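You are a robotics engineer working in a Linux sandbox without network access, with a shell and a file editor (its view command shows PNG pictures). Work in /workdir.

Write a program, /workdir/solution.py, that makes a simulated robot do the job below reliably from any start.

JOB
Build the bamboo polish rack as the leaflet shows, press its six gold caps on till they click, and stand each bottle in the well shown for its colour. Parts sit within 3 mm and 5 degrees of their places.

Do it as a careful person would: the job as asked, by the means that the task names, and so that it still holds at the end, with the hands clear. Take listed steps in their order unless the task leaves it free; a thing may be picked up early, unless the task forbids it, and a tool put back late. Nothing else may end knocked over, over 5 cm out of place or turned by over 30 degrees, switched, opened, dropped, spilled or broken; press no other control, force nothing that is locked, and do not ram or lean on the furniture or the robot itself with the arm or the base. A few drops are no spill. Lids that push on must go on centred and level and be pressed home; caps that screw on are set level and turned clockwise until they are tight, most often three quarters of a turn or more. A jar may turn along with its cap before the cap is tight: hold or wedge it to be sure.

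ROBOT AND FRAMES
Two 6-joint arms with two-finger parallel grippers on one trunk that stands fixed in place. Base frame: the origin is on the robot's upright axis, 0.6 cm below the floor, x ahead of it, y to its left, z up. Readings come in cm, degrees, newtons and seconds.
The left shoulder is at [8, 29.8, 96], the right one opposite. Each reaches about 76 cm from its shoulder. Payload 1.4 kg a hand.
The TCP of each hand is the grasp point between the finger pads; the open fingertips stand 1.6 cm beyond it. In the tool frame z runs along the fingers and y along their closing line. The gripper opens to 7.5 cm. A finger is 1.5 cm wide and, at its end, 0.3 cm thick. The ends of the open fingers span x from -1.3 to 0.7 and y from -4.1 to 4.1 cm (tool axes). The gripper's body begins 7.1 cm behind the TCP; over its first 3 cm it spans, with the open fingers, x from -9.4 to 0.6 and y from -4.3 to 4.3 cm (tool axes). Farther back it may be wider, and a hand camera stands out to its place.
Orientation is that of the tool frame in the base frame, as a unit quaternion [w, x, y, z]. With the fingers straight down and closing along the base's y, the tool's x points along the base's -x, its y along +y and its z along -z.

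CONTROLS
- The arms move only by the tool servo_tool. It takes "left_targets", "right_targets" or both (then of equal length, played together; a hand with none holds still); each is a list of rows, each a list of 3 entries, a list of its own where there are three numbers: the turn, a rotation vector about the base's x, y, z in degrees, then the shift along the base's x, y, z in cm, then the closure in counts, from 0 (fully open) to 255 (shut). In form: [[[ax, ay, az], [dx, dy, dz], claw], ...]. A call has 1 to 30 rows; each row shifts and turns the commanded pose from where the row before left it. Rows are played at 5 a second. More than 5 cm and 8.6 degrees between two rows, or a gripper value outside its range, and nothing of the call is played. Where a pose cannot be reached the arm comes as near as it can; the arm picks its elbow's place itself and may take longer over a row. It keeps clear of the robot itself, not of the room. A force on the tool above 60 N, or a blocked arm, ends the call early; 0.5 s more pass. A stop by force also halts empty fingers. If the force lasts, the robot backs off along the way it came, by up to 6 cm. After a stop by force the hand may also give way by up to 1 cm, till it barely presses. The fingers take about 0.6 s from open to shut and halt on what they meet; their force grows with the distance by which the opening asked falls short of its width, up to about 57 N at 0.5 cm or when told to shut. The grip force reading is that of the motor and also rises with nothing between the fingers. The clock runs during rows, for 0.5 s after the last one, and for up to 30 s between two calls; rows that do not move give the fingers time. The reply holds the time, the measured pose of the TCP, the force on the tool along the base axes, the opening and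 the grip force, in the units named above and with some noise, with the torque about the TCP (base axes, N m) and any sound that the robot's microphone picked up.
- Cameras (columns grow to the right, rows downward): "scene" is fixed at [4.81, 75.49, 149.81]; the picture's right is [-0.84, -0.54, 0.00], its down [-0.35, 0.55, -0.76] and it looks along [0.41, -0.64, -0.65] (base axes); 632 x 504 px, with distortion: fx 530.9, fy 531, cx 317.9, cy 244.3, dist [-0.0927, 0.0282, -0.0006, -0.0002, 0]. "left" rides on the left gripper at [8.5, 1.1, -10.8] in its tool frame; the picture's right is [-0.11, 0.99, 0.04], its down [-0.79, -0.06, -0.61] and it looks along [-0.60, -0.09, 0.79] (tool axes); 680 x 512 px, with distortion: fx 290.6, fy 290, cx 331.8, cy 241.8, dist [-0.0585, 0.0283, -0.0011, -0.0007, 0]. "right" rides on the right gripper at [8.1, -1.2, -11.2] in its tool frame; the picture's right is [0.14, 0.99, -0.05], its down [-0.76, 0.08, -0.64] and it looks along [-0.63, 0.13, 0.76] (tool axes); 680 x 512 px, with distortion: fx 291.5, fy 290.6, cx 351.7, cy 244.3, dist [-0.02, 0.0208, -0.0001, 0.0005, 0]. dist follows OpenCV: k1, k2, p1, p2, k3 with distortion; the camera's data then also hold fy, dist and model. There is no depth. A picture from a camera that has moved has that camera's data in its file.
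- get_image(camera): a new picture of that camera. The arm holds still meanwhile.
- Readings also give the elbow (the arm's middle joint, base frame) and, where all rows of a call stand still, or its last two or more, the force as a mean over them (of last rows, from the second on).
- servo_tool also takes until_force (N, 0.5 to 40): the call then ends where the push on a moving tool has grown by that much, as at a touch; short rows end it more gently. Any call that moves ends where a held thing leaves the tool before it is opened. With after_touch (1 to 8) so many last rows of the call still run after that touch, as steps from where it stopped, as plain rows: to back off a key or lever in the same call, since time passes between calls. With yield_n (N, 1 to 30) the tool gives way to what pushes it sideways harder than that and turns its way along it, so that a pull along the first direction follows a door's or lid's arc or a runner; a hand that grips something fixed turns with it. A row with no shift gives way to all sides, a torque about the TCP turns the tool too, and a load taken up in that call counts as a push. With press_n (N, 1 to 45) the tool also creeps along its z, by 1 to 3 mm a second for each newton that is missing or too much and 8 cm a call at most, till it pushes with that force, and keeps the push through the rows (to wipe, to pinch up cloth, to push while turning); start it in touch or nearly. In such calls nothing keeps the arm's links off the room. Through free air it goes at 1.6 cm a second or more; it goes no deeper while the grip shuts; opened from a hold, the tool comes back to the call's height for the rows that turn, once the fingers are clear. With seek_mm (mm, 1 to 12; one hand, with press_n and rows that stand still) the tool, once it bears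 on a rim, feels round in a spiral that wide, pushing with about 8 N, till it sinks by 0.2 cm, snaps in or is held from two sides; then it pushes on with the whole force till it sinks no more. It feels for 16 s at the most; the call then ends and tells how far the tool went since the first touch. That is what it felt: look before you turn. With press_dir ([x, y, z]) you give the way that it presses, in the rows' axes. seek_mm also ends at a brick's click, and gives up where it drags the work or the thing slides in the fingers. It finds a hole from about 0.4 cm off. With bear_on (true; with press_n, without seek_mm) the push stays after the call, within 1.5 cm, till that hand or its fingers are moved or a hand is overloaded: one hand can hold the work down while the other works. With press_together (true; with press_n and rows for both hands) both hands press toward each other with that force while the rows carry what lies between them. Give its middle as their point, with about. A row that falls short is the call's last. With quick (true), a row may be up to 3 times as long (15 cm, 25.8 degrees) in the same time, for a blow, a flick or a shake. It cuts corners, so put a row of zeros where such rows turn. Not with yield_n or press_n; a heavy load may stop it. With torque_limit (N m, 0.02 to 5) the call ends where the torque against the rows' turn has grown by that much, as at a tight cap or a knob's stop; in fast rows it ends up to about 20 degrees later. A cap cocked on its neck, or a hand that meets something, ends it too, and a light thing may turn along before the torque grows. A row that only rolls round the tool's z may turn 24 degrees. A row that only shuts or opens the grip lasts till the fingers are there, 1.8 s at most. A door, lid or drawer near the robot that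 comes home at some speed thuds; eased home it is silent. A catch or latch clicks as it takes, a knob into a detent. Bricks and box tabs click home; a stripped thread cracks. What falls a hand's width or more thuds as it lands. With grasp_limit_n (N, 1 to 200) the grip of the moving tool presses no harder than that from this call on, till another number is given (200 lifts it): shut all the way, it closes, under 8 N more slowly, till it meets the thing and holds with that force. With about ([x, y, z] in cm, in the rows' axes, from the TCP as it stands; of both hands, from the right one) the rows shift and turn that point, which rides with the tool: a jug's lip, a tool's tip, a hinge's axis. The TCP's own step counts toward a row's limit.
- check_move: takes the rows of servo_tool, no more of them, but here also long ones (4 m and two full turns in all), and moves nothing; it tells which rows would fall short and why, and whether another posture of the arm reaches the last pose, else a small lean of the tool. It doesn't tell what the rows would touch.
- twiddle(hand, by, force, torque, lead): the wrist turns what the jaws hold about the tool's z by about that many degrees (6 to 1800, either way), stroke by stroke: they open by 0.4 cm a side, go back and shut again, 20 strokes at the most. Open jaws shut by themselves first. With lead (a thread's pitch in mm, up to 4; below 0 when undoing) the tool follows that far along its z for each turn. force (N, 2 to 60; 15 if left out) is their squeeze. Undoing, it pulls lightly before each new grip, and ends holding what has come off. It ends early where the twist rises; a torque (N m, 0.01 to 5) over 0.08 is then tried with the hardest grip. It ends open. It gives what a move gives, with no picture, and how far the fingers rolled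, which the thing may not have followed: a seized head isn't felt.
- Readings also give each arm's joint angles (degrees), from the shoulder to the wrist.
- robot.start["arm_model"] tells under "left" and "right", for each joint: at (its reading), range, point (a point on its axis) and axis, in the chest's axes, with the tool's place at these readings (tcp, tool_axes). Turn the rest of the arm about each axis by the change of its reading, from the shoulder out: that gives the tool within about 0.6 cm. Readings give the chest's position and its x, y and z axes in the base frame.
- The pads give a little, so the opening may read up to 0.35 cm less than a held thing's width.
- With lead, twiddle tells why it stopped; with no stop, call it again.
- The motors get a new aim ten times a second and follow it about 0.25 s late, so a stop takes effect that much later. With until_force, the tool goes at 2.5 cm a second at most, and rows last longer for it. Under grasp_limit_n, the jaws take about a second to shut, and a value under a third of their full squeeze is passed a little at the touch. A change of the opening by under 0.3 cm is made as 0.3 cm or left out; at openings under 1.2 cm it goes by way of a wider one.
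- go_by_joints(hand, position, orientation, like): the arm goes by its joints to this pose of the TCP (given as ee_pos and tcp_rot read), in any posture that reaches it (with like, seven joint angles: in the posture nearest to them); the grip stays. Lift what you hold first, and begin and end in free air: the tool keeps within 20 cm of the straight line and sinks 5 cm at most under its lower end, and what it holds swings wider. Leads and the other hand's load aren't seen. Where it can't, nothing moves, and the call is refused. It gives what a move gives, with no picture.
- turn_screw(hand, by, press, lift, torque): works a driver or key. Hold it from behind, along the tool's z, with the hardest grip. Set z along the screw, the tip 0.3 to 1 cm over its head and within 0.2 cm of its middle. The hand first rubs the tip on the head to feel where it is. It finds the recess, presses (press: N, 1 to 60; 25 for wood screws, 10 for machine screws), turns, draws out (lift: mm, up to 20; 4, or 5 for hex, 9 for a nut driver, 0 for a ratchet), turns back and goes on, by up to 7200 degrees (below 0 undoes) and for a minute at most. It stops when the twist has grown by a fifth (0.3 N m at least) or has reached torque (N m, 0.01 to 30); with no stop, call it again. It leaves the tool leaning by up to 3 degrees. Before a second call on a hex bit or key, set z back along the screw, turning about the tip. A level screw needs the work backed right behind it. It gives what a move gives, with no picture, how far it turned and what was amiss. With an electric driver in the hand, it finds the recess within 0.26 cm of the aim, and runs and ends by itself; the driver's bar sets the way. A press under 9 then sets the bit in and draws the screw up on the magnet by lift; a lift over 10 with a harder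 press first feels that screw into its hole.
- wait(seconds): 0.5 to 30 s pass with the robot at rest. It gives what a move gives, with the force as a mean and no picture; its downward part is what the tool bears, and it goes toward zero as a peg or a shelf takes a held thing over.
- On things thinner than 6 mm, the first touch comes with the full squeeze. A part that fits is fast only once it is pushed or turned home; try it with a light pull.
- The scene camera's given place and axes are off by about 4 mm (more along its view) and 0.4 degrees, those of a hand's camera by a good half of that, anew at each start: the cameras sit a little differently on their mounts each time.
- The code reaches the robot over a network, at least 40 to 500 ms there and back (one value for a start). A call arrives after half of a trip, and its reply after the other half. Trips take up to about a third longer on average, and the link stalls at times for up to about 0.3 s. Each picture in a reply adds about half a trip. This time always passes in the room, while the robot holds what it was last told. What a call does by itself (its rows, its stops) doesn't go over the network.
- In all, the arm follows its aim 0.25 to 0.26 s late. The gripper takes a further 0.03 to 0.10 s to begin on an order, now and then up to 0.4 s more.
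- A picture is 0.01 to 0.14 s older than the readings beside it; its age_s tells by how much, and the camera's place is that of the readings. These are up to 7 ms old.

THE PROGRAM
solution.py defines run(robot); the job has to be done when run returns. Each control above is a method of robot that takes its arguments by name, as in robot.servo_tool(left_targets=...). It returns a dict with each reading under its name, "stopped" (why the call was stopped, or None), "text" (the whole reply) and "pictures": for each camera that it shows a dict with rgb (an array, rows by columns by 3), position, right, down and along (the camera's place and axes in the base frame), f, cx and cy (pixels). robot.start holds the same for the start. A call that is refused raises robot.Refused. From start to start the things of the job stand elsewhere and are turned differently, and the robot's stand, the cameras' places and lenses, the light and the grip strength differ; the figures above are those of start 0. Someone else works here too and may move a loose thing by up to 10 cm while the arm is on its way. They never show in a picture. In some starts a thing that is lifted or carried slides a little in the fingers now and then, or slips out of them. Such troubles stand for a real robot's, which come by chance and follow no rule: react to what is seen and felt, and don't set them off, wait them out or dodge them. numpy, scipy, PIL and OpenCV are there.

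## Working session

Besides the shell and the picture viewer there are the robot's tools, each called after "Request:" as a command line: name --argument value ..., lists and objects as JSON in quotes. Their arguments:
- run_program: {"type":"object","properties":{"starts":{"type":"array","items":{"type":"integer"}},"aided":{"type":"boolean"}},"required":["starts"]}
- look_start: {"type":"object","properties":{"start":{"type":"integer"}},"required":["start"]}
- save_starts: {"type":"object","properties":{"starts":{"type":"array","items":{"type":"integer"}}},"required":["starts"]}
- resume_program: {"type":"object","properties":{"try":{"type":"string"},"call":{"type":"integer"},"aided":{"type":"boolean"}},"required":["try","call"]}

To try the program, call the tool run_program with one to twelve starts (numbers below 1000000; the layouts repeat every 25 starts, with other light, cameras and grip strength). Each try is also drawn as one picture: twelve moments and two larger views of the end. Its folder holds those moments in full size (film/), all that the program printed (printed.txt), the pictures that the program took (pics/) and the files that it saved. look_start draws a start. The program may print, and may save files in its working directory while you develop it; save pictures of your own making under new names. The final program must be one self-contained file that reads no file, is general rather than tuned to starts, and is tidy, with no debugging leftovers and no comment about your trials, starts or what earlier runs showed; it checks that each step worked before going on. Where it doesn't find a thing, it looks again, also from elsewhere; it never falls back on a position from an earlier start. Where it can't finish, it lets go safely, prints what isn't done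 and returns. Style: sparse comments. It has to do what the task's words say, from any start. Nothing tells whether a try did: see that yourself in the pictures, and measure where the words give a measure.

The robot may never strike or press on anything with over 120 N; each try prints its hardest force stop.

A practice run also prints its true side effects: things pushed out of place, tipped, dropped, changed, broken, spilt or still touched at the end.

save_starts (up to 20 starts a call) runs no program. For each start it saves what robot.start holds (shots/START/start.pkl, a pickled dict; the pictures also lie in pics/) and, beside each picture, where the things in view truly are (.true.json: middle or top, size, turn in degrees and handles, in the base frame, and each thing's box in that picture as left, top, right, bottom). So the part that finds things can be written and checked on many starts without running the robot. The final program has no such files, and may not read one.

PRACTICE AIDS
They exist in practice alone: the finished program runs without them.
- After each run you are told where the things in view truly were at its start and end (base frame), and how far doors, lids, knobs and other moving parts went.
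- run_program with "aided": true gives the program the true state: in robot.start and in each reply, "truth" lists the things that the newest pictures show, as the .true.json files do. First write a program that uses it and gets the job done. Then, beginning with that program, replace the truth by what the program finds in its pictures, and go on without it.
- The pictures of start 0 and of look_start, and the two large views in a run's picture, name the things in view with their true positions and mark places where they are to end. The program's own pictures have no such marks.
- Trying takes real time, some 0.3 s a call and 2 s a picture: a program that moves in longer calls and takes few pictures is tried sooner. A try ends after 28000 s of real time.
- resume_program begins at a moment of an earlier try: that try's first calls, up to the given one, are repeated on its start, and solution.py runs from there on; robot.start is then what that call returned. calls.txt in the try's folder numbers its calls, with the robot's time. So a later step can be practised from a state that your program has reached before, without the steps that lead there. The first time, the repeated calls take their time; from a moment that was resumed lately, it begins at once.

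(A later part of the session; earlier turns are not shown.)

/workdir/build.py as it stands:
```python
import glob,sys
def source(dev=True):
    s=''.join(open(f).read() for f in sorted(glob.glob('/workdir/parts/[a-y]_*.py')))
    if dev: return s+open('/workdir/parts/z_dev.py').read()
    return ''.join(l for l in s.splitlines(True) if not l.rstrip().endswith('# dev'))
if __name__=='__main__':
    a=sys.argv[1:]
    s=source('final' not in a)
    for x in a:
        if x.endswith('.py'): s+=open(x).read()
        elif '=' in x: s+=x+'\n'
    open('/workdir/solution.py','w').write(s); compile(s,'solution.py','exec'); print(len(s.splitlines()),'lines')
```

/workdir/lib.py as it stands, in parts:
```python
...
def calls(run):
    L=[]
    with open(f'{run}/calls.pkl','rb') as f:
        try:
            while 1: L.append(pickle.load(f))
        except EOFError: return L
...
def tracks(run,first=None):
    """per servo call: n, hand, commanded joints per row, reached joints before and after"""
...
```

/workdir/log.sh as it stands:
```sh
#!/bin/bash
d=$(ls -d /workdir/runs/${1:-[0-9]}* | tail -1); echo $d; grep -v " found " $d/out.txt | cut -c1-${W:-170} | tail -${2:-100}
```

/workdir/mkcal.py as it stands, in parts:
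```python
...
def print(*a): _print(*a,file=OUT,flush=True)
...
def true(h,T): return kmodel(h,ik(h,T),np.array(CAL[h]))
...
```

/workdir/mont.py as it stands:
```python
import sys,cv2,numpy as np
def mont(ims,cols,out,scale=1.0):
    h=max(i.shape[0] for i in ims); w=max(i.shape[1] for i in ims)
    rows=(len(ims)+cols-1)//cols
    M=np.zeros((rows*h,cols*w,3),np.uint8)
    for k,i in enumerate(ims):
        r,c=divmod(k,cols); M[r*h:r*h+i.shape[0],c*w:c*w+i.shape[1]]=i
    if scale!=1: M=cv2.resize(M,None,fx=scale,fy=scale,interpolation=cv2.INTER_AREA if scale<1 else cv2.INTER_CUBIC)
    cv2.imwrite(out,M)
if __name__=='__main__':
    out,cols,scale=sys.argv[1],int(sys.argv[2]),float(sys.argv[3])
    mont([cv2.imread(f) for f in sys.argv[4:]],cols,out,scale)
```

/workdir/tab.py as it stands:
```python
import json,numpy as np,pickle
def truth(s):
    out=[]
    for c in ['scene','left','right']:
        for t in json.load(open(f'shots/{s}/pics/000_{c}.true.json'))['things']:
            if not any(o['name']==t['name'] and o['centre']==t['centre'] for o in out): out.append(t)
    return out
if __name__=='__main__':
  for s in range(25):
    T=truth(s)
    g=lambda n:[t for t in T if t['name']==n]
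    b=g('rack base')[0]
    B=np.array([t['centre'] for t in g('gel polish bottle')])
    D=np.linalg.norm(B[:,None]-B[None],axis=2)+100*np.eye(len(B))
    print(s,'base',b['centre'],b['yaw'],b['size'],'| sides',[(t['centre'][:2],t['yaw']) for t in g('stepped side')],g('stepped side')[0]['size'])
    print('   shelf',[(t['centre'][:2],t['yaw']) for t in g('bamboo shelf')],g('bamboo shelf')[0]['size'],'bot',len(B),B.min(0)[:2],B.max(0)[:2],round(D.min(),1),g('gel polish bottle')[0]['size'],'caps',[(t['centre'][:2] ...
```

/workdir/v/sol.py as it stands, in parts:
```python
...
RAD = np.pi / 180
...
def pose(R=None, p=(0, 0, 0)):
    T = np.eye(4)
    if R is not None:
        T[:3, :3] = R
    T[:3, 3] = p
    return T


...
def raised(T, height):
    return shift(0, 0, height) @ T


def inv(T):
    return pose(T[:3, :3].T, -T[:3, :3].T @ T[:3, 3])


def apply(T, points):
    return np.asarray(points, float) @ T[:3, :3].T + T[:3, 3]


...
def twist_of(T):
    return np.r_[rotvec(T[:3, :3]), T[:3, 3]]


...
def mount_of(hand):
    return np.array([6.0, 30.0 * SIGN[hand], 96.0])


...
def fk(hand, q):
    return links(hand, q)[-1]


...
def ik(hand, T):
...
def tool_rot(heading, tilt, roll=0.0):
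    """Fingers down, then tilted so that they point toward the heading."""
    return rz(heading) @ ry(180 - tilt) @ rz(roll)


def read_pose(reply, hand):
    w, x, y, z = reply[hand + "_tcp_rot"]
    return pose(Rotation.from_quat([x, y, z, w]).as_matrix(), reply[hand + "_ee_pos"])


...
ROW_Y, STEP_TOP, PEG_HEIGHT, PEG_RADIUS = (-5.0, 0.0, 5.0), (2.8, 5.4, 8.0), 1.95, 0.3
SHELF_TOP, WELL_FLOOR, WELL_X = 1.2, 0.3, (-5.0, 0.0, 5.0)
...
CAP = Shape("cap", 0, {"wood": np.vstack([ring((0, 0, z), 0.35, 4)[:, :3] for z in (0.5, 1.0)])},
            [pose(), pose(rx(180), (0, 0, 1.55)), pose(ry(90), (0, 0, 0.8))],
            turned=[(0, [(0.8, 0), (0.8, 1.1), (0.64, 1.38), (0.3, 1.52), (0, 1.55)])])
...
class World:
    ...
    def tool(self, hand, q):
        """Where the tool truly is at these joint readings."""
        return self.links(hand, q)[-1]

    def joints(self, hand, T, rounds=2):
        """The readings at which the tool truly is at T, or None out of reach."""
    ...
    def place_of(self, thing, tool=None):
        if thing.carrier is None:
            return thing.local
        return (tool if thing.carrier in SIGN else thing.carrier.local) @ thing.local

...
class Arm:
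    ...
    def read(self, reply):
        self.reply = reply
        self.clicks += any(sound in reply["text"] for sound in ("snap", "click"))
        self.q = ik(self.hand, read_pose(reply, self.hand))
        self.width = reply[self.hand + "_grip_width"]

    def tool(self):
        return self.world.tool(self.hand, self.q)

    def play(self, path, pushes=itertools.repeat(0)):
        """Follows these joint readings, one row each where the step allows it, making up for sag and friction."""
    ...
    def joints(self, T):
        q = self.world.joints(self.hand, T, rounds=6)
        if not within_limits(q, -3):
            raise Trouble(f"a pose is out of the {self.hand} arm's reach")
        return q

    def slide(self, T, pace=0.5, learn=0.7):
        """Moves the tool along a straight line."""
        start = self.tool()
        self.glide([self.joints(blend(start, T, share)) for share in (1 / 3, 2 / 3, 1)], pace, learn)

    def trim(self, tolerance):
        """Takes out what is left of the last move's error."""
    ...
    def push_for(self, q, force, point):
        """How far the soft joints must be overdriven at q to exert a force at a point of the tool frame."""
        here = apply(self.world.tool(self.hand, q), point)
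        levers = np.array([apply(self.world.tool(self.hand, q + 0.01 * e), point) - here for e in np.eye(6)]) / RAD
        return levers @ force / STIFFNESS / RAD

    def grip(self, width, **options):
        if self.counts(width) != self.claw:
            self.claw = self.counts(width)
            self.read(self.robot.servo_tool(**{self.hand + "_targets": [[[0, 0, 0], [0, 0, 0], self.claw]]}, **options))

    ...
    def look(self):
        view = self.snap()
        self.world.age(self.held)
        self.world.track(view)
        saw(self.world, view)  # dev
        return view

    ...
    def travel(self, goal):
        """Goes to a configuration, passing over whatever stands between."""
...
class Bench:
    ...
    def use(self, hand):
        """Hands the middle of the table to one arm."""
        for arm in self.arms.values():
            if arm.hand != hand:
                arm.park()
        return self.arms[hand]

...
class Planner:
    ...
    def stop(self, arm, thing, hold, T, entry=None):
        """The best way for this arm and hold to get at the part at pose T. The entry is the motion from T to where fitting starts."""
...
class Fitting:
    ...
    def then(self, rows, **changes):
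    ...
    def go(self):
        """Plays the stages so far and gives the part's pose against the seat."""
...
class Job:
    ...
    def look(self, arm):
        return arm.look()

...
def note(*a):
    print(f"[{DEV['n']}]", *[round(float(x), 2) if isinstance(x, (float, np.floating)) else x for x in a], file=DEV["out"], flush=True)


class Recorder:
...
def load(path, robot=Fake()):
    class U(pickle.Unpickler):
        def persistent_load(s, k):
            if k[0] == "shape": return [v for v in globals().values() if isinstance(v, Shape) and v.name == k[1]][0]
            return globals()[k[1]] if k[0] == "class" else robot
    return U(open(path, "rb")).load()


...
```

```bash
cd /workdir && cat > t31.py <<'E'
from lib import *
import sys
for run,lo,hi,first in (('runs/014_start5',53,67,('runs/013_start5',45)),):
    C={c[0]:c for c in calls(run)}
    for n,h,Q,q0,q1 in tracks(run,first):
        if n in (54,67):
            r=C[n][3]; print(n,len(Q)-1,'q',q1,'err',Q[-1]-q1,'dp',(fk(h,Q[-1])-fk(h,q1))[:3,3],r[h+'_force'],r['clock'])
E
python3 t31.py
cat > x_cal.py <<'E'
def run(robot):
    robot = Recorder(robot, 207); job, place, stop, fitting = load('/workdir/runs/021_start10/state/207_fit.pkl', robot); w = job.world; s = w.scale; arm = stop.arm; cap = arm.held
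    tip = (PEG_HEIGHT - SHELF_TOP) * s
    fitting.then(3, offset=(0, -0.15, tip)).then(2, force=(0, 0, -1.5))
    fitting.then(4, offset=(0, 0.1, tip - 0.2), force=(0, 1.5, -1.5))
    fitting.then(6, turn=(0, 0, 0), offset=(0, 0, tip - 0.6), force=(0, 0.3, -1.5)).go()
    fitting.then(2, offset=(0, 0, 0.1), force=(0, 0, -3)).go()
    for F in (10, 20, 30, 38, 45):
        arm.read(robot.servo_tool(right_targets=[[[0, 0, 0], [0, 0, 0], 255]] * 15, press_n=F, press_dir=[0, 0, -1]))
        off = inv(fitting.seat) @ arm.tool() @ cap.local @ inv(fitting.seated)
        note(F, arm.reply['clock'], arm.reply['right_force'], twist_of(off), [(t['name'][:7], t['centre'], t['tilt']) for t in arm.reply['truth'] if t['name'] in ('stepped side', 'rack base')])
        if arm.clicks or arm.reply['stopped']: break
    arm.read(robot.wait(seconds=1)); note(arm.reply['right_force'])
E
python3 build.py x_cal.py
```

```text
54 7 q [-16.85  53.97  75.49  38.36   1.45   0.  ] err [ 0.21 11.72  6.5   2.19 -0.33  0.12] dp [-9.91  3.25 -9.95] [0.1, 1.3, 35.9] 83.8
67 7 q [-23.6   58.86  68.24  28.3    0.83  -0.29] err [ 0.05 14.11  7.75 15.07  0.07 -0.03] dp [-16.66   7.29 -12.67] [-0.1, -0.2, 35.7] 106.1
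1858 lines
```

Request:
resume_program --try "021_start10" --call 207 --aided true

```text
start 10: the program ran to its end; ended at 372 s after 8 calls; force stops 1, the hardest at 127 N; side effects: rack shelf is still touched; rack cap is still touched; picture: runs/028_start10/film.png
truly, at the start (base frame, cm): rack base middle [39.8, -3.5, 75.0], turned -100.0 degrees; stepped side middle [44.3, 24.0, 79.4], turned 169.0 degrees; stepped side middle [49.1, 23.1, 79.4], turned 169.0 degrees; bamboo shelf middle [24.2, -31.9, 74.8], turned -90.0 degrees; gel polish bottle middle [29.6, 34.2, 77.5], turned -10.0 degrees; gel polish bottle middle [21.5, 30.4, 77.5], turned 23.0 degrees; gel polish bottle middle [29.3, 39.3, 77.5], turned -132.0 degrees; bamboo shelf middle [31.3, -31.5, 74.8], turned -86.0 degrees; gel polish bottle middle [43.3, 38.1, 77.5], turned -38.0 degrees; gel polish bottle middle [36.5, 39.9, 77.5], turned -50.0 degrees; gel polish bottle middle [24.9, 11.6, 77.5], turned 15.0 degrees; bamboo shelf middle [39.1, -32.5, 74.8], turned -78.0 degrees; gel polish bottle middle [21.3, 19.5, 77.5], turned 19.0 degrees; gel polish bottle middle [24.0, 24.6, 77.5], turned 85.0 degrees; gel polish bottle middle [32.2, 15.4, 77.5], turned -63.0 degrees; locking cap middle [51.5, -21.4, 74.9], turned 32.0 degrees
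truly, at the end (base frame, cm): rack base middle [45.0, 7.6, 75.0], turned -114.0 degrees; stepped side middle [41.7, -0.3, 80.5], turned -114.0 degrees; stepped side middle [48.8, 15.9, 79.6], turned -114.0 degrees; bamboo shelf middle [40.9, 9.7, 78.6], turned 66.0 degrees; gel polish bottle middle [29.6, 34.2, 77.5], turned -10.0 degrees; gel polish bottle middle [21.5, 30.4, 77.5], turned 23.0 degrees; gel polish bottle middle [29.3, 39.3, 77.5], turned -132.0 degrees; bamboo shelf middle [45.2, 7.8, 81.1], turned 66.0 degrees; gel polish bottle middle [43.3, 38.1, 77.5], turned -38.0 degrees; gel polish bottle middle [36.5, 39.9, 77.5], turned -50.0 degrees; gel polish bottle middle [24.9, 11.6, 77.5], turned 15.0 degrees; bamboo shelf middle [49.6, 6.0, 83.5], turned 66.0 degrees; gel polish bottle middle [21.3, 19.5, 77.5], turned 19.0 degrees; gel polish bottle middle [24.0, 24.6, 77.5], turned 85.0 degrees; gel polish bottle middle [32.2, 15.4, 77.5], turned -63.0 degrees; locking cap middle [51.5, -21.4, 74.9], turned 32.0 degrees
```

```bash
cd /workdir && W=420 ./log.sh 028 40 | grep -v -e trim -e resnap | sed 's/np.float64//g; s/asked.*//'
```

```text
/workdir/runs/028_start10
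[208]   at [ 0.09 -0.02 -0.15] [0.06 0.05 0.52] F [-3.3, -2.3, 1.0] 
[209]   at [-0.17  0.12 -0.37] [0.03 0.01 0.49] F [0.5, 0.3, 4.5] 
[210] 10 357.7 [0.2, 1.0, 8.8] [ 0.5   2.11 -0.03 -0.85  0.27 -0.21] [('rack ba', [39.9, -3.5, 75.0], 0), ('stepped', [38.5, -11.9, 79.6], 5), ('stepped', [41.6, 5.6, 79.6], 5)]
[211] 20 361.4 [-4.2, -2.0, 17.3] [ 1.26  3.77  0.12 -1.39  0.35 -0.62] [('rack ba', [39.9, -3.5, 75.0], 0), ('stepped', [38.5, -11.7, 79.6], 9), ('stepped', [41.7, 5.8, 79.6], 9)]
[212] 30 365.2 [-4.8, -3.1, 20.8] [ 6.67 13.    1.35 -5.71  2.79 -1.17] [('rack ba', [39.7, 1.4, 76.8], 10), ('stepped', [36.2, -4.9, 82.9], 20), ('stepped', [44.8, 10.3, 79.6], 20)]
[213] 38 368.9 [-11.1, -8.1, 33.6] [ 8.99 16.09  1.18 -7.56  4.32 -2.58] [('rack ba', [40.9, 3.6, 76.7], 10), ('stepped', [36.9, -2.3, 82.8], 22), ('stepped', [46.8, 12.1, 79.5], 22)]
[214] TEXT ['stops so far: 1, the hardest at 127 N', 'stopped in row 4 (right hand): the force on the tool passed its limit at 127 N (the readings are from after the stop); the commanded pose is now the measured one']
[214] 45 370.3 [-2.4, -1.5, 3.7] [ 14.2   25.72   2.84 -11.75   5.9    0.05] [('rack ba', [45.0, 7.6, 75.0], 0), ('stepped', [41.7, -0.2, 80.5], 2), ('stepped', [48.8, 16.0, 79.6], 4)]
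[215] TEXT ['stops so far: 1, the hardest at 127 N']
[215] [-3.9, -4.1, 1.2]
```

```bash
cd /workdir && for r in 021 022 024 025; do W=200 ./log.sh $r 45 | grep -v -e trim -e resnap -e "fit cap" -e File -e '\^\^' | grep -E "^\[2|runs" | sed 's/np.float64//g; s/asked.*//' | cut -c1-150 | head -28; done
```

```text
/workdir/runs/021_start10
[200]   grip 1.41 1.51 55.9
[208]   at [ 0.08 -0.25 -0.43] [0.03 0.24 0.03] F [2.3, 2.3, 0.5] 
[209]   at [-0.19 -0.47 -0.35] [ 0.11  0.11 -0.01] F [-0.6, -0.7, 1.2] 
[210]   at [-0.45 -0.5  -0.32] [ 0.15  0.1  -0.18] F [-2.4, -2.4, 5.5] 
[211]   at [-0.56 -0.55 -0.56] [ 0.06  0.04 -0.36] F [3.2, 2.9, 11.2] 
[212]   at [-0.88 -0.88 -0.21] [ 0.08 -0.25 -0.58] F [-0.2, -1.0, 15.7] 
[213]   at [-1.27 -0.94 -0.43] [ 0.21 -0.27 -0.84] F [1.2, 0.3, 19.8] 
[214]   at [-1.43 -1.11 -0.2 ] [ 0.33 -0.43 -1.08] F [1.3, 1.3, 24.3] 
[215]   at [-1.93 -2.02 -0.29] [ 0.54 -0.56 -1.74] F [2.1, 1.8, 26.6] 
[216]   at [-2.25 -3.23 -0.37] [ 1.05 -0.68 -1.99] F [0.7, -0.1, 31.8] 
[217]   at [-2.44 -3.52 -0.36] [ 1.12 -0.87 -2.17] F [-1.1, -2.4, 34.5] 
[218] TEXT ['stops so far: 1', 'stopped in row 2 (right hand): the arm was blocked (hand on something outside); the commanded pose is now the measured
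[218] Traceback (most recent call last):
[218] time 337.37 24.59
/workdir/runs/022_start10
[208]   at [ 0.26 -0.12 -0.45] [0.1  0.28 0.02] F [-5.9, -3.9, -0.1] 
[211]   retrack False ['cap'] 0.83 0.85
[211] [ -0.15  -0.6  149.59   0.11   0.17  -0.02]
[215] [  0.21  -0.64 149.55   0.09   0.12  -0.  ]
[224] 1 [-1.2, -0.3, 1.0] [ 0.02 -0.06  0.15] [([44.7, -4.4, 83.0], 0)] ['stopped', 'text', 'clock', 'chest position', 'chest axes', 'truth', 'picture
[225] 3 [1.1, 1.7, 4.2] [ 0.02 -0.06  0.07] [([44.7, -4.4, 83.0], 0)] 
[226] 6 [-0.3, 0.0, 5.2] [-0.04 -0.14 -0.05] [([44.7, -4.4, 83.0], 0)] 
[227] 10 [-2.2, -0.7, 9.8] [-0.16 -0.13 -0.21] [([44.7, -4.5, 83.0], 0)] 
[228] 15 [3.4, 1.7, 15.5] [-0.26 -0.17 -0.37] [([44.6, -4.5, 83.0], 0)] 
[229] 20 [0.2, 0.0, 18.5] [-0.5  -0.55 -0.64] [([44.6, -4.8, 83.0], 0)] 
[230] 25 [-0.6, 0.6, 22.9] [-0.7  -0.76 -0.97] [([44.6, -4.8, 83.0], 0)] 
[231] 30 [-2.2, -1.8, 24.9] [-0.84 -0.95 -1.6 ] [([44.6, -4.9, 83.0], 0)] 
[232] 35 [0.4, 0.8, 29.1] [-0.95 -0.94 -1.74] [([44.6, -5.0, 83.0], 0)] 
[233] 40 [-1.4, -0.5, 34.6] [-1.04 -0.99 -1.94] [([44.5, -5.0, 83.0], 0)] 
[241] [ -0.14  -0.74 149.52   0.1    0.09   0.  ]
/workdir/runs/024_start10
[208]   at [-0.12 -0.13 -0.39] [ 0.07 -0.    1.24] F [-8.0, -6.0, -1.4] 
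[212]    SEEN [-0.16 -0.13  0.98] [[44.7, -4.4, 83.0]]
[213]   at [0.01 0.16 0.47] [-0.15 -0.06  0.36] F [-6.6, -5.0, -0.2] 
[215]    SEEN [-0.1   0.07  0.46] [[44.7, -4.4, 83.0]]
[216]   at [0.76 0.35 0.12] [-0.02  0.45  0.45] F [-2.5, -0.3, 0.9] 
[217]    SEEN [-0.16  0.22  0.43] [[44.7, -4.4, 83.0]]
[218]   at [-0.36  0.48  0.74] [-0.34 -0.39  0.45] F [4.2, 1.1, 1.0] 
[219]   retrack True ['shelf', 'shelf', 'shelf'] 0.61 0.9
[219]    SEEN [-0.16  0.09  0.42] [[44.7, -4.4, 83.0]]
[220]   at [ 2.17  0.34 -0.26] [-0.07  1.03  0.66] F [4.1, 4.3, 0.5] 
[221]    SEEN [-0.34  0.74  0.59] [[44.7, -4.4, 83.0]]
[222]   at [-0.87  0.17  0.58] [-0.11 -0.6   0.46] F [3.7, 2.7, 2.7] 
[223]    SEEN [-0.04 -0.3   0.45] [[44.7, -4.4, 83.0]]
[224]   at [-0.04  0.15  0.63] [-0.13 -0.15  0.47] F [4.2, 3.4, 0.1] 
[225]    SEEN [-0.36 -0.33  0.44] [[44.7, -4.4, 83.0]]
[226]   at [0.2  0.25 0.72] [-0.15 -0.12  0.35] F [-2.5, -2.4, 2.4] 
[227]    SEEN [-0.28 -0.16  0.42] [[44.7, -4.4, 83.0]]
[228]   at [-0.07  0.37  0.79] [-0.21 -0.12  0.29] F [-0.2, 1.0, 6.7] 
[229]    SEEN [-0.31 -0.14  0.4 ] [[44.7, -4.4, 83.0]]
[230]   at [-0.07  0.16  0.77] [-0.19 -0.26  0.24] F [-5.1, -4.8, 5.2] 
[231]   at [-0.25  0.17  0.75] [-0.19 -0.27  0.15] F [1.9, 1.2, 10.5] 
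[232]   at [-0.51 -0.04  0.88] [-0.14 -0.33 -0.01] F [-1.0, -0.6, 14.3] 
[233]   at [-0.61 -0.28  0.98] [-0.07 -0.51 -0.2 ] F [-4.1, -2.5, 17.0] 
[234]   at [-0.86 -0.76  0.89] [ 0.02 -0.63 -0.48] F [-0.1, 0.5, 20.6] 
[235]   at [0.05 0.12 0.7 ] [-0.16 -0.06  0.46] F [-0.7, -0.6, 0.0] 
[236]    SEEN [-0.22 -0.09  0.42] [[44.7, -4.4, 83.0]]
/workdir/runs/025_start10
[201]    EST [ 51.43 -21.67  78.21] seat [46.22  4.36 84.43] [([44.7, -4.4, 83.0], 0, [82.4, 83.6]), ([51.3, -21.5, 78.1], 1, [77.4, 78.9])]
[203]    EST [46.05  4.64 88.73] seat [46.27  4.35 84.39] [([44.7, -4.4, 83.0], 0, [82.4, 83.6]), ([45.9, 4.6, 88.6], 16, [87.6, 89.6])]
[205]    EST [45.77  4.5  86.07] seat [46.26  4.35 84.42] [([44.7, -4.4, 83.0], 0, [82.4, 83.6]), ([45.6, 4.4, 86.0], 16, [85.0, 86.9])]
[207]   at [15.75 -0.31  0.19] [ 0.03 -0.28  0.55] F [0.0, 0.7, 1.6] 
[207]    EST [45.78  4.41 84.95] seat [46.26  4.35 84.42] [([44.7, -4.4, 83.0], 0, [82.4, 83.6]), ([45.5, 4.4, 84.9], 16, [84.0, 85.9])]
[208]   at [15.72 -0.16 -0.19] [0.2  0.4  0.35] F [-4.0, -1.9, 0.3] 
[208]    EST [46.42  4.12 84.75] seat [46.26  4.35 84.42] [([44.7, -4.4, 83.0], 0, [82.5, 83.6]), ([46.0, 4.3, 84.7], 15, [83.7, 85.6])]
[209]   at [ 0.22  0.25 -0.38] [0.08 0.23 0.07] F [-6.4, -4.9, -0.2] 
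[209]    EST [46.47  4.22 84.49] seat [46.26  4.35 84.42] [([44.7, -4.4, 83.0], 0, [82.4, 83.6]), ([46.2, 4.3, 84.5], 0, [83.7, 85.2])]
[210]   at [-0.15 -0.04 -0.29] [0.05 0.18 0.05] F [-5.9, -4.2, 0.5] 
[210]    EST [46.43  4.27 84.47] seat [46.26  4.35 84.42] [([44.7, -4.4, 83.0], 0, [82.4, 83.6]), ([46.2, 4.3, 84.5], 0, [83.7, 85.2])]
[211]   at [-0.22 -0.13 -0.18] [-0.02  0.12 -0.05] F [0.9, 1.5, 5.7] 
[211]    EST [46.38  4.35 84.37] seat [46.26  4.35 84.42] [([44.7, -4.4, 83.0], 0, [82.4, 83.6]), ([46.2, 4.3, 84.5], 0, [83.7, 85.2])]
[212]   at [-0.4  -0.28 -0.06] [ 0.01  0.06 -0.21] F [0.8, 0.4, 9.3] 
[212]    EST [46.32  4.33 84.21] seat [46.26  4.35 84.42] [([44.7, -4.4, 83.0], 0, [82.4, 83.6]), ([46.2, 4.3, 84.4], 0, [83.7, 85.2])]
[213]   at [-0.75 -0.39 -0.07] [ 0.11 -0.11 -0.44] F [-3.0, -2.3, 11.1] 
[213]    EST [46.14  4.26 83.98] seat [46.26  4.35 84.42] [([44.7, -4.4, 83.0], 0, [82.4, 83.6]), ([46.2, 4.3, 84.4], 0, [83.7, 85.2])]
[214] TEXT ['heard: snap']
[214]   at [-1.03 -0.57 -0.14] [ 0.08 -0.18 -0.65] F [2.7, 1.5, 18.2] 
[214]    EST [46.08  4.31 83.77] seat [46.26  4.35 84.42] [([44.7, -4.4, 83.0], 0, [82.4, 83.6]), ([46.2, 4.3, 84.3], 0, [83.6, 85.1])]
[215]   at [-1.45 -1.01 -0.21] [ 0.21 -0.35 -0.97] F [-0.2, -0.8, 20.1] 
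[215]    EST [45.9   4.22 83.45] seat [46.26  4.35 84.42] [([44.7, -4.4, 83.0], 0, [82.4, 83.6]), ([46.2, 4.3, 84.3], 0, [83.6, 85.1])]
[216]   at [-0.32 -0.01 -0.27] [0.01 0.25 0.1 ] F [6.0, 5.2, 0.3] 
[216]    EST [46.51  4.3  84.52] seat [46.26  4.35 84.42] [([44.7, -4.4, 83.0], 0, [82.4, 83.6]), ([46.2, 4.3, 84.4], 0, [83.6, 85.1])]
[219]    EST [46.42  4.3  84.43] seat [46.32  4.3  84.41] [([44.7, -4.4, 83.0], 0, [82.4, 83.6]), ([46.2, 4.4, 84.4], 0, [83.6, 85.1])]
[219]   seated [-0.22 -0.06 -0.37 -0.02  0.1   0.02] 0.85
```

```bash
cd /workdir
cat > x_cal.py <<'E'
def run(robot):
    robot = Recorder(robot, 404); job, = load('/workdir/runs/027_start10/state/404_step.pkl', robot); w = job.world; s = w.scale
    for place, hand in (((CAP, 1, 1), 'right'), ((CAP, 0, -1), 'left'), ((CAP, 2, -1), 'left')):
        arm = job.bench.use(hand); cap = job.built[place]; clicks = arm.clicks
        point = np.array([0.05, 0, 1.6])
        def target():
            top = apply(w.place_of(cap), (0, 0, 1.55 * s)); o = top - mount_of(hand)
            R = tool_rot(np.arctan2(o[1], o[0]) / RAD, 10); return top, pose(R, top - R @ point)
        arm.grip(4); arm.travel(arm.joints(raised(target()[1], 3))); arm.look()
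        arm.grip(0); top, T = target()
        arm.slide(raised(T, .4)); arm.trim(0.08)
        q0 = q = arm.joints(T); arm.slide(T)
        try:
            for F in (1, 6, 12, 17, 22, 26, 30, 34, 38, 42, 46, 50, 54):
                arm.play([q] * 2, [arm.push_for(q0, np.array([0, 0, -F * 1.12]), point)] * 2)
                note(F, arm.reply[hand + '_force'], apply(arm.tool(), point) - top, arm.q - q0, ik(hand, arm.command) - arm.q, [(t['tilt']) for t in arm.reply['truth'] if t['name'] in ('stepped side', 'rack base')], [t['centre'] for t in arm.reply['truth'] if t['centre'][2] > 82])
                if arm.clicks > clicks: break
            arm.play([q] * 6, [arm.push_for(q, np.array([0, 0, -f]), point) for f in np.linspace(F, 0, 6)])
        except Trouble as e: note(e)
        arm.slide(raised(T, 3), learn=0)
E
python3 build.py x_cal.py
```

```text
1865 lines
```

Request:
resume_program --try "027_start10" --call 404 --aided true

```text
start 10: the program ran to its end; ended at 708 s after 67 calls; force stops 1, the hardest at 63 N; side effects: the hand isn't clear of rack cap; picture: runs/029_start10/film.png
truly, at the start (base frame, cm): rack base middle [39.8, -3.5, 75.0], turned -100.0 degrees; stepped side middle [44.3, 24.0, 79.4], turned 169.0 degrees; stepped side middle [49.1, 23.1, 79.4], turned 169.0 degrees; bamboo shelf middle [24.2, -31.9, 74.8], turned -90.0 degrees; gel polish bottle middle [29.6, 34.2, 77.5], turned -10.0 degrees; gel polish bottle middle [21.5, 30.4, 77.5], turned 23.0 degrees; gel polish bottle middle [29.3, 39.3, 77.5], turned -132.0 degrees; bamboo shelf middle [31.3, -31.5, 74.8], turned -86.0 degrees; gel polish bottle middle [43.3, 38.1, 77.5], turned -38.0 degrees; gel polish bottle middle [36.5, 39.9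, 77.5], turned -50.0 degrees; gel polish bottle middle [24.9, 11.6, 77.5], turned 15.0 degrees; bamboo shelf middle [39.1, -32.5, 74.8], turned -78.0 degrees; gel polish bottle middle [21.3, 19.5, 77.5], turned 19.0 degrees; gel polish bottle middle [24.0, 24.6, 77.5], turned 85.0 degrees; gel polish bottle middle [32.2, 15.4, 77.5], turned -63.0 degrees; locking cap middle [51.5, -21.4, 74.9], turned 32.0 degrees
truly, at the end (base frame, cm): rack base middle [39.9, -3.5, 75.0], turned -100.0 degrees; stepped side middle [38.3, -12.3, 79.6], turned -100.0 degrees; stepped side middle [41.5, 5.2, 79.6], turned -100.0 degrees; bamboo shelf middle [35.3, -2.7, 78.1], turned 80.0 degrees; gel polish bottle middle [21.5, 30.4, 77.5], turned 23.0 degrees; gel polish bottle middle [29.3, 39.3, 77.5], turned -132.0 degrees; bamboo shelf middle [39.9, -3.6, 80.6], turned 80.0 degrees; gel polish bottle middle [43.3, 38.1, 77.5], turned -38.0 degrees; gel polish bottle middle [36.5, 39.9, 77.5], turned -50.0 degrees; gel polish bottle middle [24.9, 11.6, 77.5], turned 15.0 degrees; bamboo shelf middle [44.6, -4.3, 83.0], turned 80.0 degrees; gel polish bottle middle [21.3, 19.5, 77.5], turned 19.0 degrees; gel polish bottle middle [24.0, 24.6, 77.5], turned 85.0 degrees; gel polish bottle middle [32.2, 15.4, 77.5], turned -63.0 degrees; locking cap middle [43.0, -13.1, 84.4], turned 52.0 degrees; locking cap middle [41.5, 5.2, 81.9], turned 95.0 degrees
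```

```bash
cd /workdir && W=220 ./log.sh 029 60 | grep -v -e trim -e resnap | sed 's/np.float64//g; s/asked.*//'
```

```text
/workdir/runs/029_start10
[418] 34 [0.3, -0.9, 31.7] [-0.59 -0.38 -1.22] [ 0.03  1.59  0.82 -0.47  0.08 -0.19] [ 0.26  7.59  5.12  1.07 -0.12  0.5 ] [0, 1, 1] [[44.6, -4.5, 83.0], [43.0, -13.3, 84.3]]
[419] 38 [-0.3, 0.5, 35.2] [-0.62 -0.35 -1.31] [ 0.02  1.83  0.72 -0.42 -0.1  -0.19] [0.29 8.41 5.94 1.02 0.07 0.5 ] [0, 1, 1] [[44.6, -4.5, 83.0], [43.0, -13.3, 84.3]]
[420] 42 [2.4, 2.5, 40.3] [-0.58 -0.39 -1.39] [-0.07  1.84  0.92 -0.74 -0.07 -0.17] [0.4  9.44 6.47 1.35 0.06 0.48] [0, 1, 1] [[44.6, -4.5, 83.0], [43.0, -13.3, 84.3]]
[421] 46 [1.4, 1.5, 43.2] [-0.68 -0.28 -1.47] [ 0.25  1.89  1.05 -0.89  0.1   0.02] [ 0.09 10.44  7.06  1.51 -0.11  0.29] [0, 1, 1] [[44.6, -4.5, 83.0], [43.0, -13.2, 84.3]]
[422] 50 [0.4, 0.1, 45.4] [-0.68 -0.3  -1.59] [ 0.27  2.12  1.01 -0.94  0.18  0.03] [ 0.08 11.27  7.82  1.57 -0.18  0.28] [0, 1, 1] [[44.6, -4.5, 83.0], [43.0, -13.3, 84.3]]
[423] 54 [-2.4, -2.0, 50.2] [-0.74 -0.31 -1.69] [ 0.26  2.42  0.85 -0.75  0.08 -0.08] [ 0.11 12.02  8.7   1.38 -0.06  0.39] [0, 1, 1] [[44.6, -4.5, 83.0], [43.0, -13.3, 84.3]]
[436] 1 [1.6, -2.1, 4.5] [ 0.03 -0.    0.19] [ 0.06 -0.1  -0.3   0.43  0.09  0.05] [-0.08  1.05  0.15 -0.52 -0.43  0.19] [0, 0, 0] [[44.6, -4.4, 83.0], [43.0, -13.1, 84.4]]
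[437] 6 [-0.6, 0.9, 8.2] [-0.03 -0.01  0.14] [-0.09  0.   -0.37  0.57 -0.11  0.03] [ 0.06  2.47  1.12 -0.66 -0.22  0.22] [0, 0, 0] [[44.6, -4.4, 83.0], [43.0, -13.1, 84.4]]
[438] 12 [0.3, -1.3, 16.9] [-0.14  0.16 -0.01] [ 0.01  0.09 -0.14  0.61 -0.11  0.02] [-0.06  4.2   1.97 -0.71 -0.21  0.22] [0, 0, 0] [[44.6, -4.4, 83.0], [43.0, -13.1, 84.4]]
[439] 17 [-1.6, 0.5, 21.3] [-0.17  0.19 -0.06] [-0.01  0.2  -0.18  0.7  -0.18  0.12] [-0.05  5.61  2.91 -0.8  -0.13  0.13] [0, 0, 0] [[44.6, -4.4, 83.0], [43.0, -13.1, 84.4]]
[440] 22 [-0.1, -0.4, 24.7] [-0.29  0.22 -0.16] [-0.07  0.17  0.13  0.53 -0.15  0.17] [-0.    7.16  3.49 -0.63 -0.15  0.08] [0, 0, 0] [[44.6, -4.4, 83.0], [43.0, -13.1, 84.4]]
[441] 26 [-0.1, -1.0, 27.5] [-0.47  0.38 -0.5 ] [-0.08  0.6   0.28  0.56 -0.2   0.18] [-0.01  7.95  4.06 -0.67 -0.1   0.06] [0, 0, 0] [[44.6, -4.4, 83.0], [43.0, -13.1, 84.4]]
[442] 30 [1.6, -1.9, 31.9] [-0.52  0.44 -0.68] [-0.03  0.73  0.52  0.29 -0.16  0.22] [-0.06  9.04  4.53 -0.4  -0.13  0.02] [0, 0, 0] [[44.6, -4.4, 83.0], [43.0, -13.1, 84.4]]
[443] 34 [2.3, -1.8, 37.1] [-0.56  0.43 -0.72] [-0.11  0.93  0.29  0.59 -0.21  0.27] [ 0.   10.05  5.48 -0.7  -0.08 -0.03] [0, 0, 0] [[44.6, -4.4, 83.0], [43.0, -13.1, 84.4]]
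[444] 38 [0.2, -0.7, 40.0] [-0.54  0.5  -0.76] [-0.04  1.06  0.19  0.7  -0.28  0.23] [-0.07 11.15  6.3  -0.82  0.    0.01] [0, 0, 0] [[44.6, -4.4, 83.0], [43.0, -13.1, 84.4]]
[445] 42 [1.0, -0.6, 45.1] [-0.56  0.55 -0.8 ] [-0.02  1.25 -0.03  0.99 -0.32  0.26] [-0.1  12.18  7.23 -1.11  0.05 -0.02] [0, 0, 0] [[44.6, -4.4, 83.0], [43.0, -13.1, 84.4]]
[446] 46 [2.2, -1.2, 50.2] [-0.57  0.59 -0.82] [-0.01  1.11  0.27  0.71 -0.35  0.27] [-0.13 13.53  7.65 -0.84  0.09 -0.03] [0, 0, 0] [[44.6, -4.4, 83.0], [43.0, -13.1, 84.4]]
[447] 50 [1.8, -1.2, 54.7] [-0.61  0.63 -0.85] [-0.03  1.17  0.25  0.81 -0.43  0.37] [-0.12 14.69  8.38 -0.94  0.17 -0.12] [0, 0, 0] [[44.6, -4.4, 83.0], [43.0, -13.1, 84.4]]
[448] TEXT ['stops so far: 1, the hardest at 63 N', 'stopped in row 2 (left hand): the force on the tool passed its limit at 63 N (the readings are from after the stop); the commanded pose is now the measured one']
[448] the left arm was stopped: stopped in row 2 (left hand): the force on the tool passed its limit at 63 N (the readings are from after the stop); the commanded pose is now the measured one
[449] TEXT ['stops so far: 1, the hardest at 63 N']
[450] TEXT ['stops so far: 1, the hardest at 63 N']
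[451] TEXT ['stops so far: 1, the hardest at 63 N']
[453] TEXT ['stops so far: 1, the hardest at 63 N']
[454] TEXT ['stops so far: 1, the hardest at 63 N']
[455] TEXT ['stops so far: 1, the hardest at 63 N']
[456] TEXT ['stops so far: 1, the hardest at 63 N']
[457] TEXT ['stops so far: 1, the hardest at 63 N']
[458] TEXT ['stops so far: 1, the hardest at 63 N']
[459] TEXT ['stops so far: 1, the hardest at 63 N']
[459] 1 [1.6, -0.4, 4.7] [ 0.1  -0.11  0.27] [-0.04 -0.64  0.59 -0.65  0.02 -0.07] [-0.14  0.73 -1.05  0.15  0.49 -0.38] [0, 0, 1] [[44.6, -4.4, 83.0], [43.0, -13.2, 84.4]]
[460] TEXT ['stops so far: 1, the hardest at 63 N']
[460] 6 [2.3, -1.6, 10.5] [ 0.08 -0.07  0.18] [-0.08 -0.52  0.54 -0.56 -0.18 -0.09] [-0.12  2.47  0.01  0.06  0.7  -0.36] [0, 0, 0] [[44.6, -4.4, 83.0], [43.0, -13.1, 84.4]]
[461] TEXT ['stops so far: 1, the hardest at 63 N']
[461] 12 [-2.4, 2.1, 14.8] [ 0.07 -0.04  0.09] [-0.06  0.17 -0.52  0.28 -0.17 -0.06] [-0.15  4.03  2.28 -0.79  0.7  -0.4 ] [0, 0, 0] [[44.6, -4.4, 83.0], [43.0, -13.1, 84.4]]
[462] TEXT ['stops so far: 1, the hardest at 63 N']
[462] 17 [-1.3, 1.0, 19.1] [-0.02  0.13 -0.  ] [-0.02  0.46 -0.84  0.86 -0.38 -0.02] [-0.21  5.62  3.61 -1.37  0.92 -0.43] [0, 0, 0] [[44.6, -4.4, 83.0], [43.0, -13.1, 84.4]]
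[463] TEXT ['stops so far: 1, the hardest at 63 N']
[463] 22 [0.0, 1.0, 25.9] [-0.18  0.34 -0.27] [-0.01  0.86 -0.97  1.36 -0.65  0.02] [-0.23  7.09  4.75 -1.89  1.2  -0.47] [0, 0, 0] [[44.6, -4.3, 83.0], [43.0, -13.1, 84.4]]
[464] TEXT ['stops so far: 1, the hardest at 63 N']
[464] 26 [0.3, 0.5, 28.9] [-0.31  0.39 -0.81] [-0.03  1.37 -0.68  1.15 -0.62  0.01] [-0.22  8.08  5.27 -1.68  1.17 -0.46] [0, 0, 0] [[44.6, -4.3, 83.0], [43.0, -13.1, 84.4]]
[465] TEXT ['stops so far: 1, the hardest at 63 N']
[465] 30 [2.2, -0.7, 33.1] [-0.4   0.38 -0.86] [-0.07  1.67 -1.13  1.62 -0.53 -0.03] [-0.2   9.27  6.52 -2.16  1.09 -0.43] [0, 0, 0] [[44.6, -4.3, 83.0], [43.0, -13.1, 84.4]]
[466] TEXT ['stops so far: 1, the hardest at 63 N']
[466] 34 [-0.3, 0.3, 37.8] [-0.4   0.41 -0.91] [-0.06  1.29 -0.29  0.95 -0.59 -0.02] [-0.22 11.16  6.49 -1.49  1.15 -0.43] [0, 0, 0] [[44.6, -4.3, 83.0], [43.0, -13.1, 84.4]]
[467] TEXT ['stops so far: 1, the hardest at 63 N']
[467] 38 [1.4, -0.6, 42.3] [-0.41  0.44 -0.97] [-0.01  1.72 -0.96  1.52 -0.49  0.14] [-0.27 12.21  7.97 -2.07  1.07 -0.59] [0, 0, 0] [[44.6, -4.3, 83.0], [43.0, -13.1, 84.4]]
[468] TEXT ['stops so far: 1, the hardest at 63 N']
[468] 42 [-1.7, 1.0, 45.0] [-0.44  0.5  -1.02] [-0.02  2.01 -1.35  1.9  -0.66  0.03] [-0.28 13.43  9.16 -2.45  1.24 -0.48] [0, 0, 0] [[44.6, -4.3, 83.0], [43.0, -13.1, 84.4]]
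[469] TEXT ['stops so far: 1, the hardest at 63 N']
[469] 46 [1.1, -0.2, 51.8] [-0.46  0.54 -1.07] [-0.03  1.92 -1.07  1.74 -0.77  0.03] [-0.28 15.02  9.69 -2.3   1.36 -0.48] [0, 0, 0] [[44.6, -4.3, 83.0], [43.0, -13.1, 84.4]]
[470] TEXT ['stops so far: 2, the hardest at 63 N', 'stopped in row 2 (left hand): the arm was blocked (hand on something outside); the commanded pose is now the measured one']
[470] the left arm was stopped: stopped in row 2 (left hand): the arm was blocked (hand on something outside); the commanded pose is now the measured one
[471] TEXT ['stops so far: 2, the hardest at 63 N']
```

```bash
cd /workdir && ls runs/029_start10/pics | tail; ls runs/029_start10/film; cat runs/023*/out.txt | cut -c1-260 | grep -v trim; python3 - <<'E'
from lib import *
for run in ('runs/027_start10','runs/029_start10','runs/026_start10','runs/025_start10','runs/022_start10'):
    last=None
    for n,name,kw,r in calls(run):
        c=[(t['centre'],t['yaw']) for t in r.get('truth',[]) if t['name']=='locking cap']
        k=len(c)
        if k!=last: print(run[5:8],n,name,kw.get('camera'),len(r.get('truth',[])),c)
        last=k
    print(c)
print([t for t in r['truth'] if t['name']=='locking cap'])
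E
```

```text
455_right.json
455_right.png
458_right.json
458_right.png
481_left.json
481_left.png
505_left.json
505_left.png
00_411s.png
01_437s.png
02_461s.png
03_485s.png
04_511s.png
05_539s.png
06_569s.png
07_600s.png
08_633s.png
09_667s.png
10_703s.png
11_708s.png
[242] 1.4 [0.8, 0.1, 1.1] [([38.4, -12.3, 79.6], 0), ([41.5, 5.2, 79.6], 0), ([35.3, -2.7, 78.1], 0), ([40.0, -3.6, 80.6], 0), ([44.6, -4.4, 83.0], 0)]
[243] 1.4 [2.0, 2.3, -0.4] [([38.4, -12.3, 79.6], 0), ([41.5, 5.2, 79.6], 0), ([35.3, -2.8, 78.1], 0), ([40.0, -3.6, 80.6], 0), ([44.6, -4.4, 83.0], 0)]
[244] 1.4 [-2.4, -2.4, -1.8] [([38.4, -12.3, 79.6], 0), ([41.5, 5.2, 79.6], 0), ([35.3, -2.7, 78.1], 0), ([40.0, -3.6, 80.6], 0), ([44.6, -4.4, 83.0], 0)]
[245] 1.4 [-1.2, -2.1, -2.4] [([38.4, -12.3, 79.6], 0), ([41.5, 5.2, 79.6], 0), ([35.3, -2.7, 78.1], 0), ([40.0, -3.6, 80.6], 0), ([44.6, -4.4, 83.0], 0)]
[249] [  -5.39   71.7    53.11  180.15   72.36 -146.33]
[249] None
027 236 start None 16 [([43.1, -13.2, 84.4], 52.0)]
[([43.0, -13.1, 84.4], 52.0)]
029 404 start None 16 [([43.0, -13.1, 84.4], 52.0)]
[([43.0, -13.1, 84.4], 52.0)]
026 195 start None 16 [([51.5, -21.4, 74.9], 32.0)]
[([43.1, -13.1, 84.4], 52.0)]
025 195 start None 16 [([51.5, -21.4, 74.9], 32.0)]
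[([46.2, 4.4, 84.4], 66.0)]
022 207 start None 16 [([51.5, -21.4, 74.9], 32.0)]
[([51.5, -21.4, 74.9], 32.0)]
[{'name': 'locking cap', 'centre': [51.5, -21.4, 74.9], 'size': [1.5, 1.5, 1.5], 'yaw': 32.0, 'tilt': 0, 'foot_top_z': [74.2, 75.7]}]
```

View /workdir/runs/029_start10/film.png

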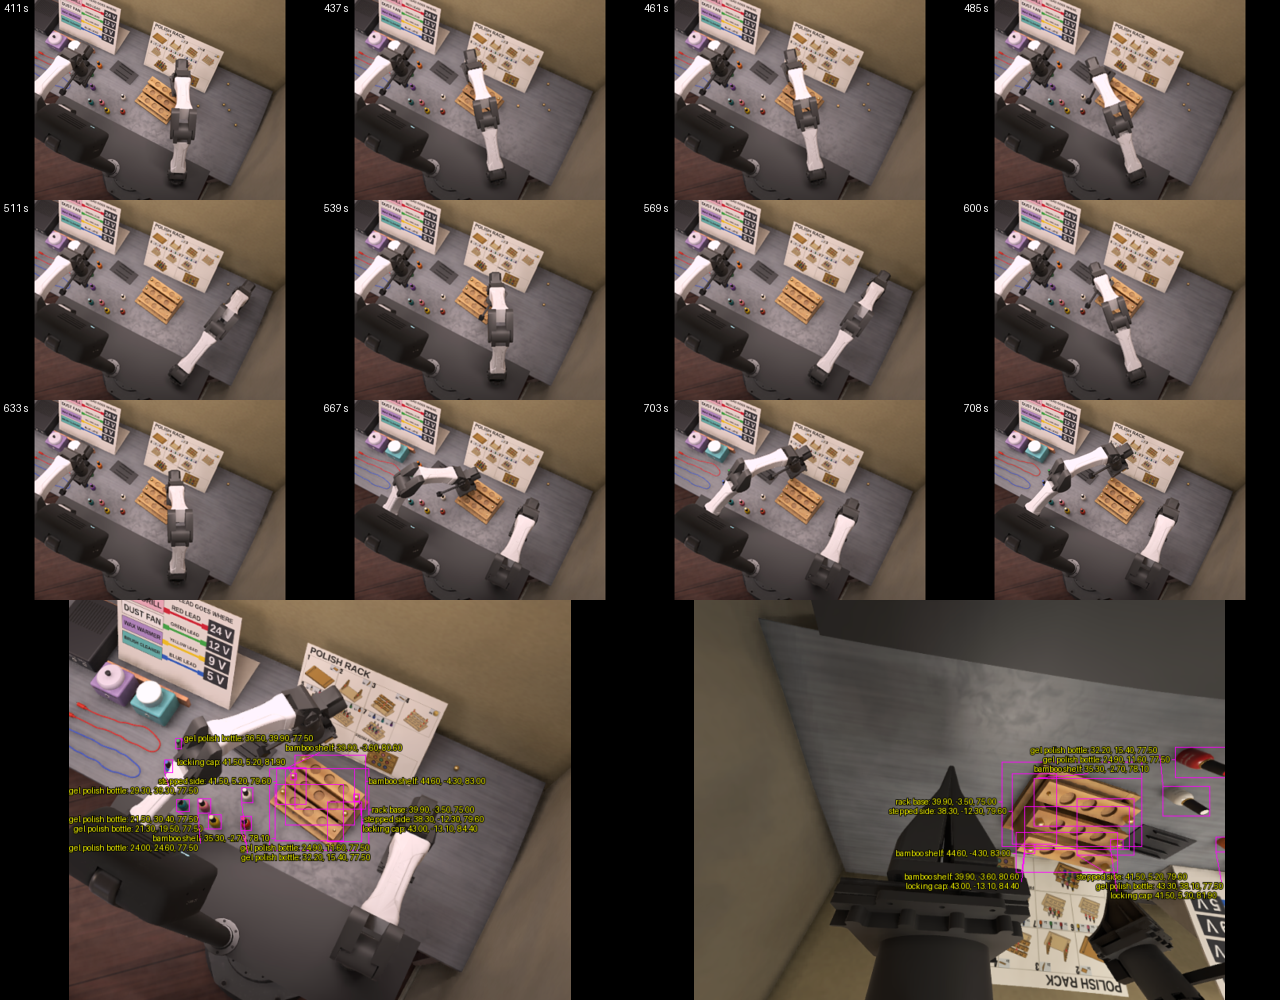

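```bash
cd /workdir && ls shots/10 shots/10/pics; python3 - <<'E'
import json,glob
for f in glob.glob('/workdir/shots/10/pics/*.true.json'):
    d=json.load(open(f)); d=d if isinstance(d,list) else d.get('things',d)
    print(f,[(t['name'],t.get('centre') or t.get('middle'),t.get('yaw')) for t in d if 'cap' in t['name']])
from lib import *
for run in ('runs/027_start10','runs/026_start10'):
    lw=None
    for n,name,kw,r in calls(run):
        if name!='servo_tool': continue
        wd=r['right_grip_width']<1.6
        if wd!=lw: 
            T=read_pose(r,'right'); print(run[5:8],n,wd,T[:3,3],round(np.arctan2(T[1,1],T[0,1])/RAD))
        lw=wd
E
grep -E "CARRY|heard|seated" runs/026*/out.txt | cut -c1-100; grep -E "fit cap1[4-9]:(1|0.[6-9])" runs/026*/out.txt | cut -c1-60 | awk '{print $1,$3}' | tr '\n' ' '
```

```text
shots/10:
pics
start.pkl

shots/10/pics:
000_left.json
000_left.png
000_left.true.json
000_right.json
000_right.png
000_right.true.json
000_scene.json
000_scene.png
000_scene.true.json
/workdir/shots/10/pics/000_scene.true.json [('locking cap', [51.5, -21.4, 74.9], 32.0)]
/workdir/shots/10/pics/000_right.true.json [('locking cap', [51.5, -21.4, 74.9], 32.0)]
/workdir/shots/10/pics/000_left.true.json [('locking cap', [51.5, -21.4, 74.9], 32.0)]
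027 237 False [ 47.04 -48.38  80.97] 60
027 241 True [ 46.8  -48.4   77.04] 60
027 282 False [45.21  5.63 86.82] 140
027 289 True [ 47.64 -23.77  76.49] 92
027 305 False [41.04  7.13 83.96] 80
027 314 True [ 53.54 -41.19  76.56] 74
027 354 False [ 37.6  -10.94  83.57] 80
027 361 True [ 55.63 -37.02  76.63] 73
027 402 False [35.78  7.95 81.39] 80
026 196 False [ 51.77 -20.88  80.36] 105
026 199 True [ 51.65 -20.95  76.8 ] 105
026 234 False [ 42.84 -12.05  86.28] 125
026 241 True [ 46.83 -48.38  77.05] 60
026 257 False [45.46  5.85 87.04] 141
026 265 True [ 47.57 -23.79  76.6 ] 92
026 282 False [41.09  7.2  84.06] 80
026 289 True [ 53.77 -41.24  76.59] 75
026 308 False [ 38.15 -10.83  83.83] 81
026 316 True [ 55.44 -36.88  76.64] 73
026 332 False [35.72  8.09 81.4 ] 80
026 338 True [ 68.82 -33.92  78.21] 91
026 357 False [37.76 -4.83 90.68] 82
[232] TEXT ['heard: snap']
[236]   seated [ 0.28 -0.14  0.35  0.    0.09  0.06] 0.5
[236] CARRY cap (2, -1) right tilt 24 [0.   0.   0.99] 0.04 0.17 True
[259]   seated [-0.21  0.73  0.01 -0.18  0.11  0.05] 0.88
[259] CARRY cap (1, -1) right tilt 12 [0.   0.   0.91] 0.06 0.49 True
[280] TEXT ['heard: snap']
[284]   seated [ 0.11  0.05 -0.03 -0.01  0.08  0.  ] 0.81
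[284] CARRY cap (1, 1) right tilt 12 [0.   0.   0.91] 0.07 0.35 True
[310]   seated [ 0.1   0.05  0.28 -0.02  0.12  0.24] 0.88
[310] CARRY cap (0, -1) right tilt 12 [0.   0.   0.91] 0.06 0.5 True
[334]   seated [ 0.03 -0.1   0.41 -0.01  0.1   0.06] 0.42
[334] CARRY cap (0, 1) right tilt 34 [0.   0.   1.03] 0.03 1.24 True
[359]   seated [29.79 10.07 -1.54 -6.36  5.84  8.61] None
[201] cap14:0.83 [203] cap14:0.92 [205] cap14:0.92 [243] cap16:0.92 [245] cap16:0.69 [247] cap16:1.00 [267] cap15:0.80 [269] cap15:0.60 [271] cap15:0.90 [291] cap18:0.80 [293] cap18:0.82 [295] cap18:0.73 [318] cap19:0.80 [320] cap19:0.80 [322] cap19:1.00 [340] cap17:1.00 [342] cap17:0.82 [344] cap17:0.76 
```

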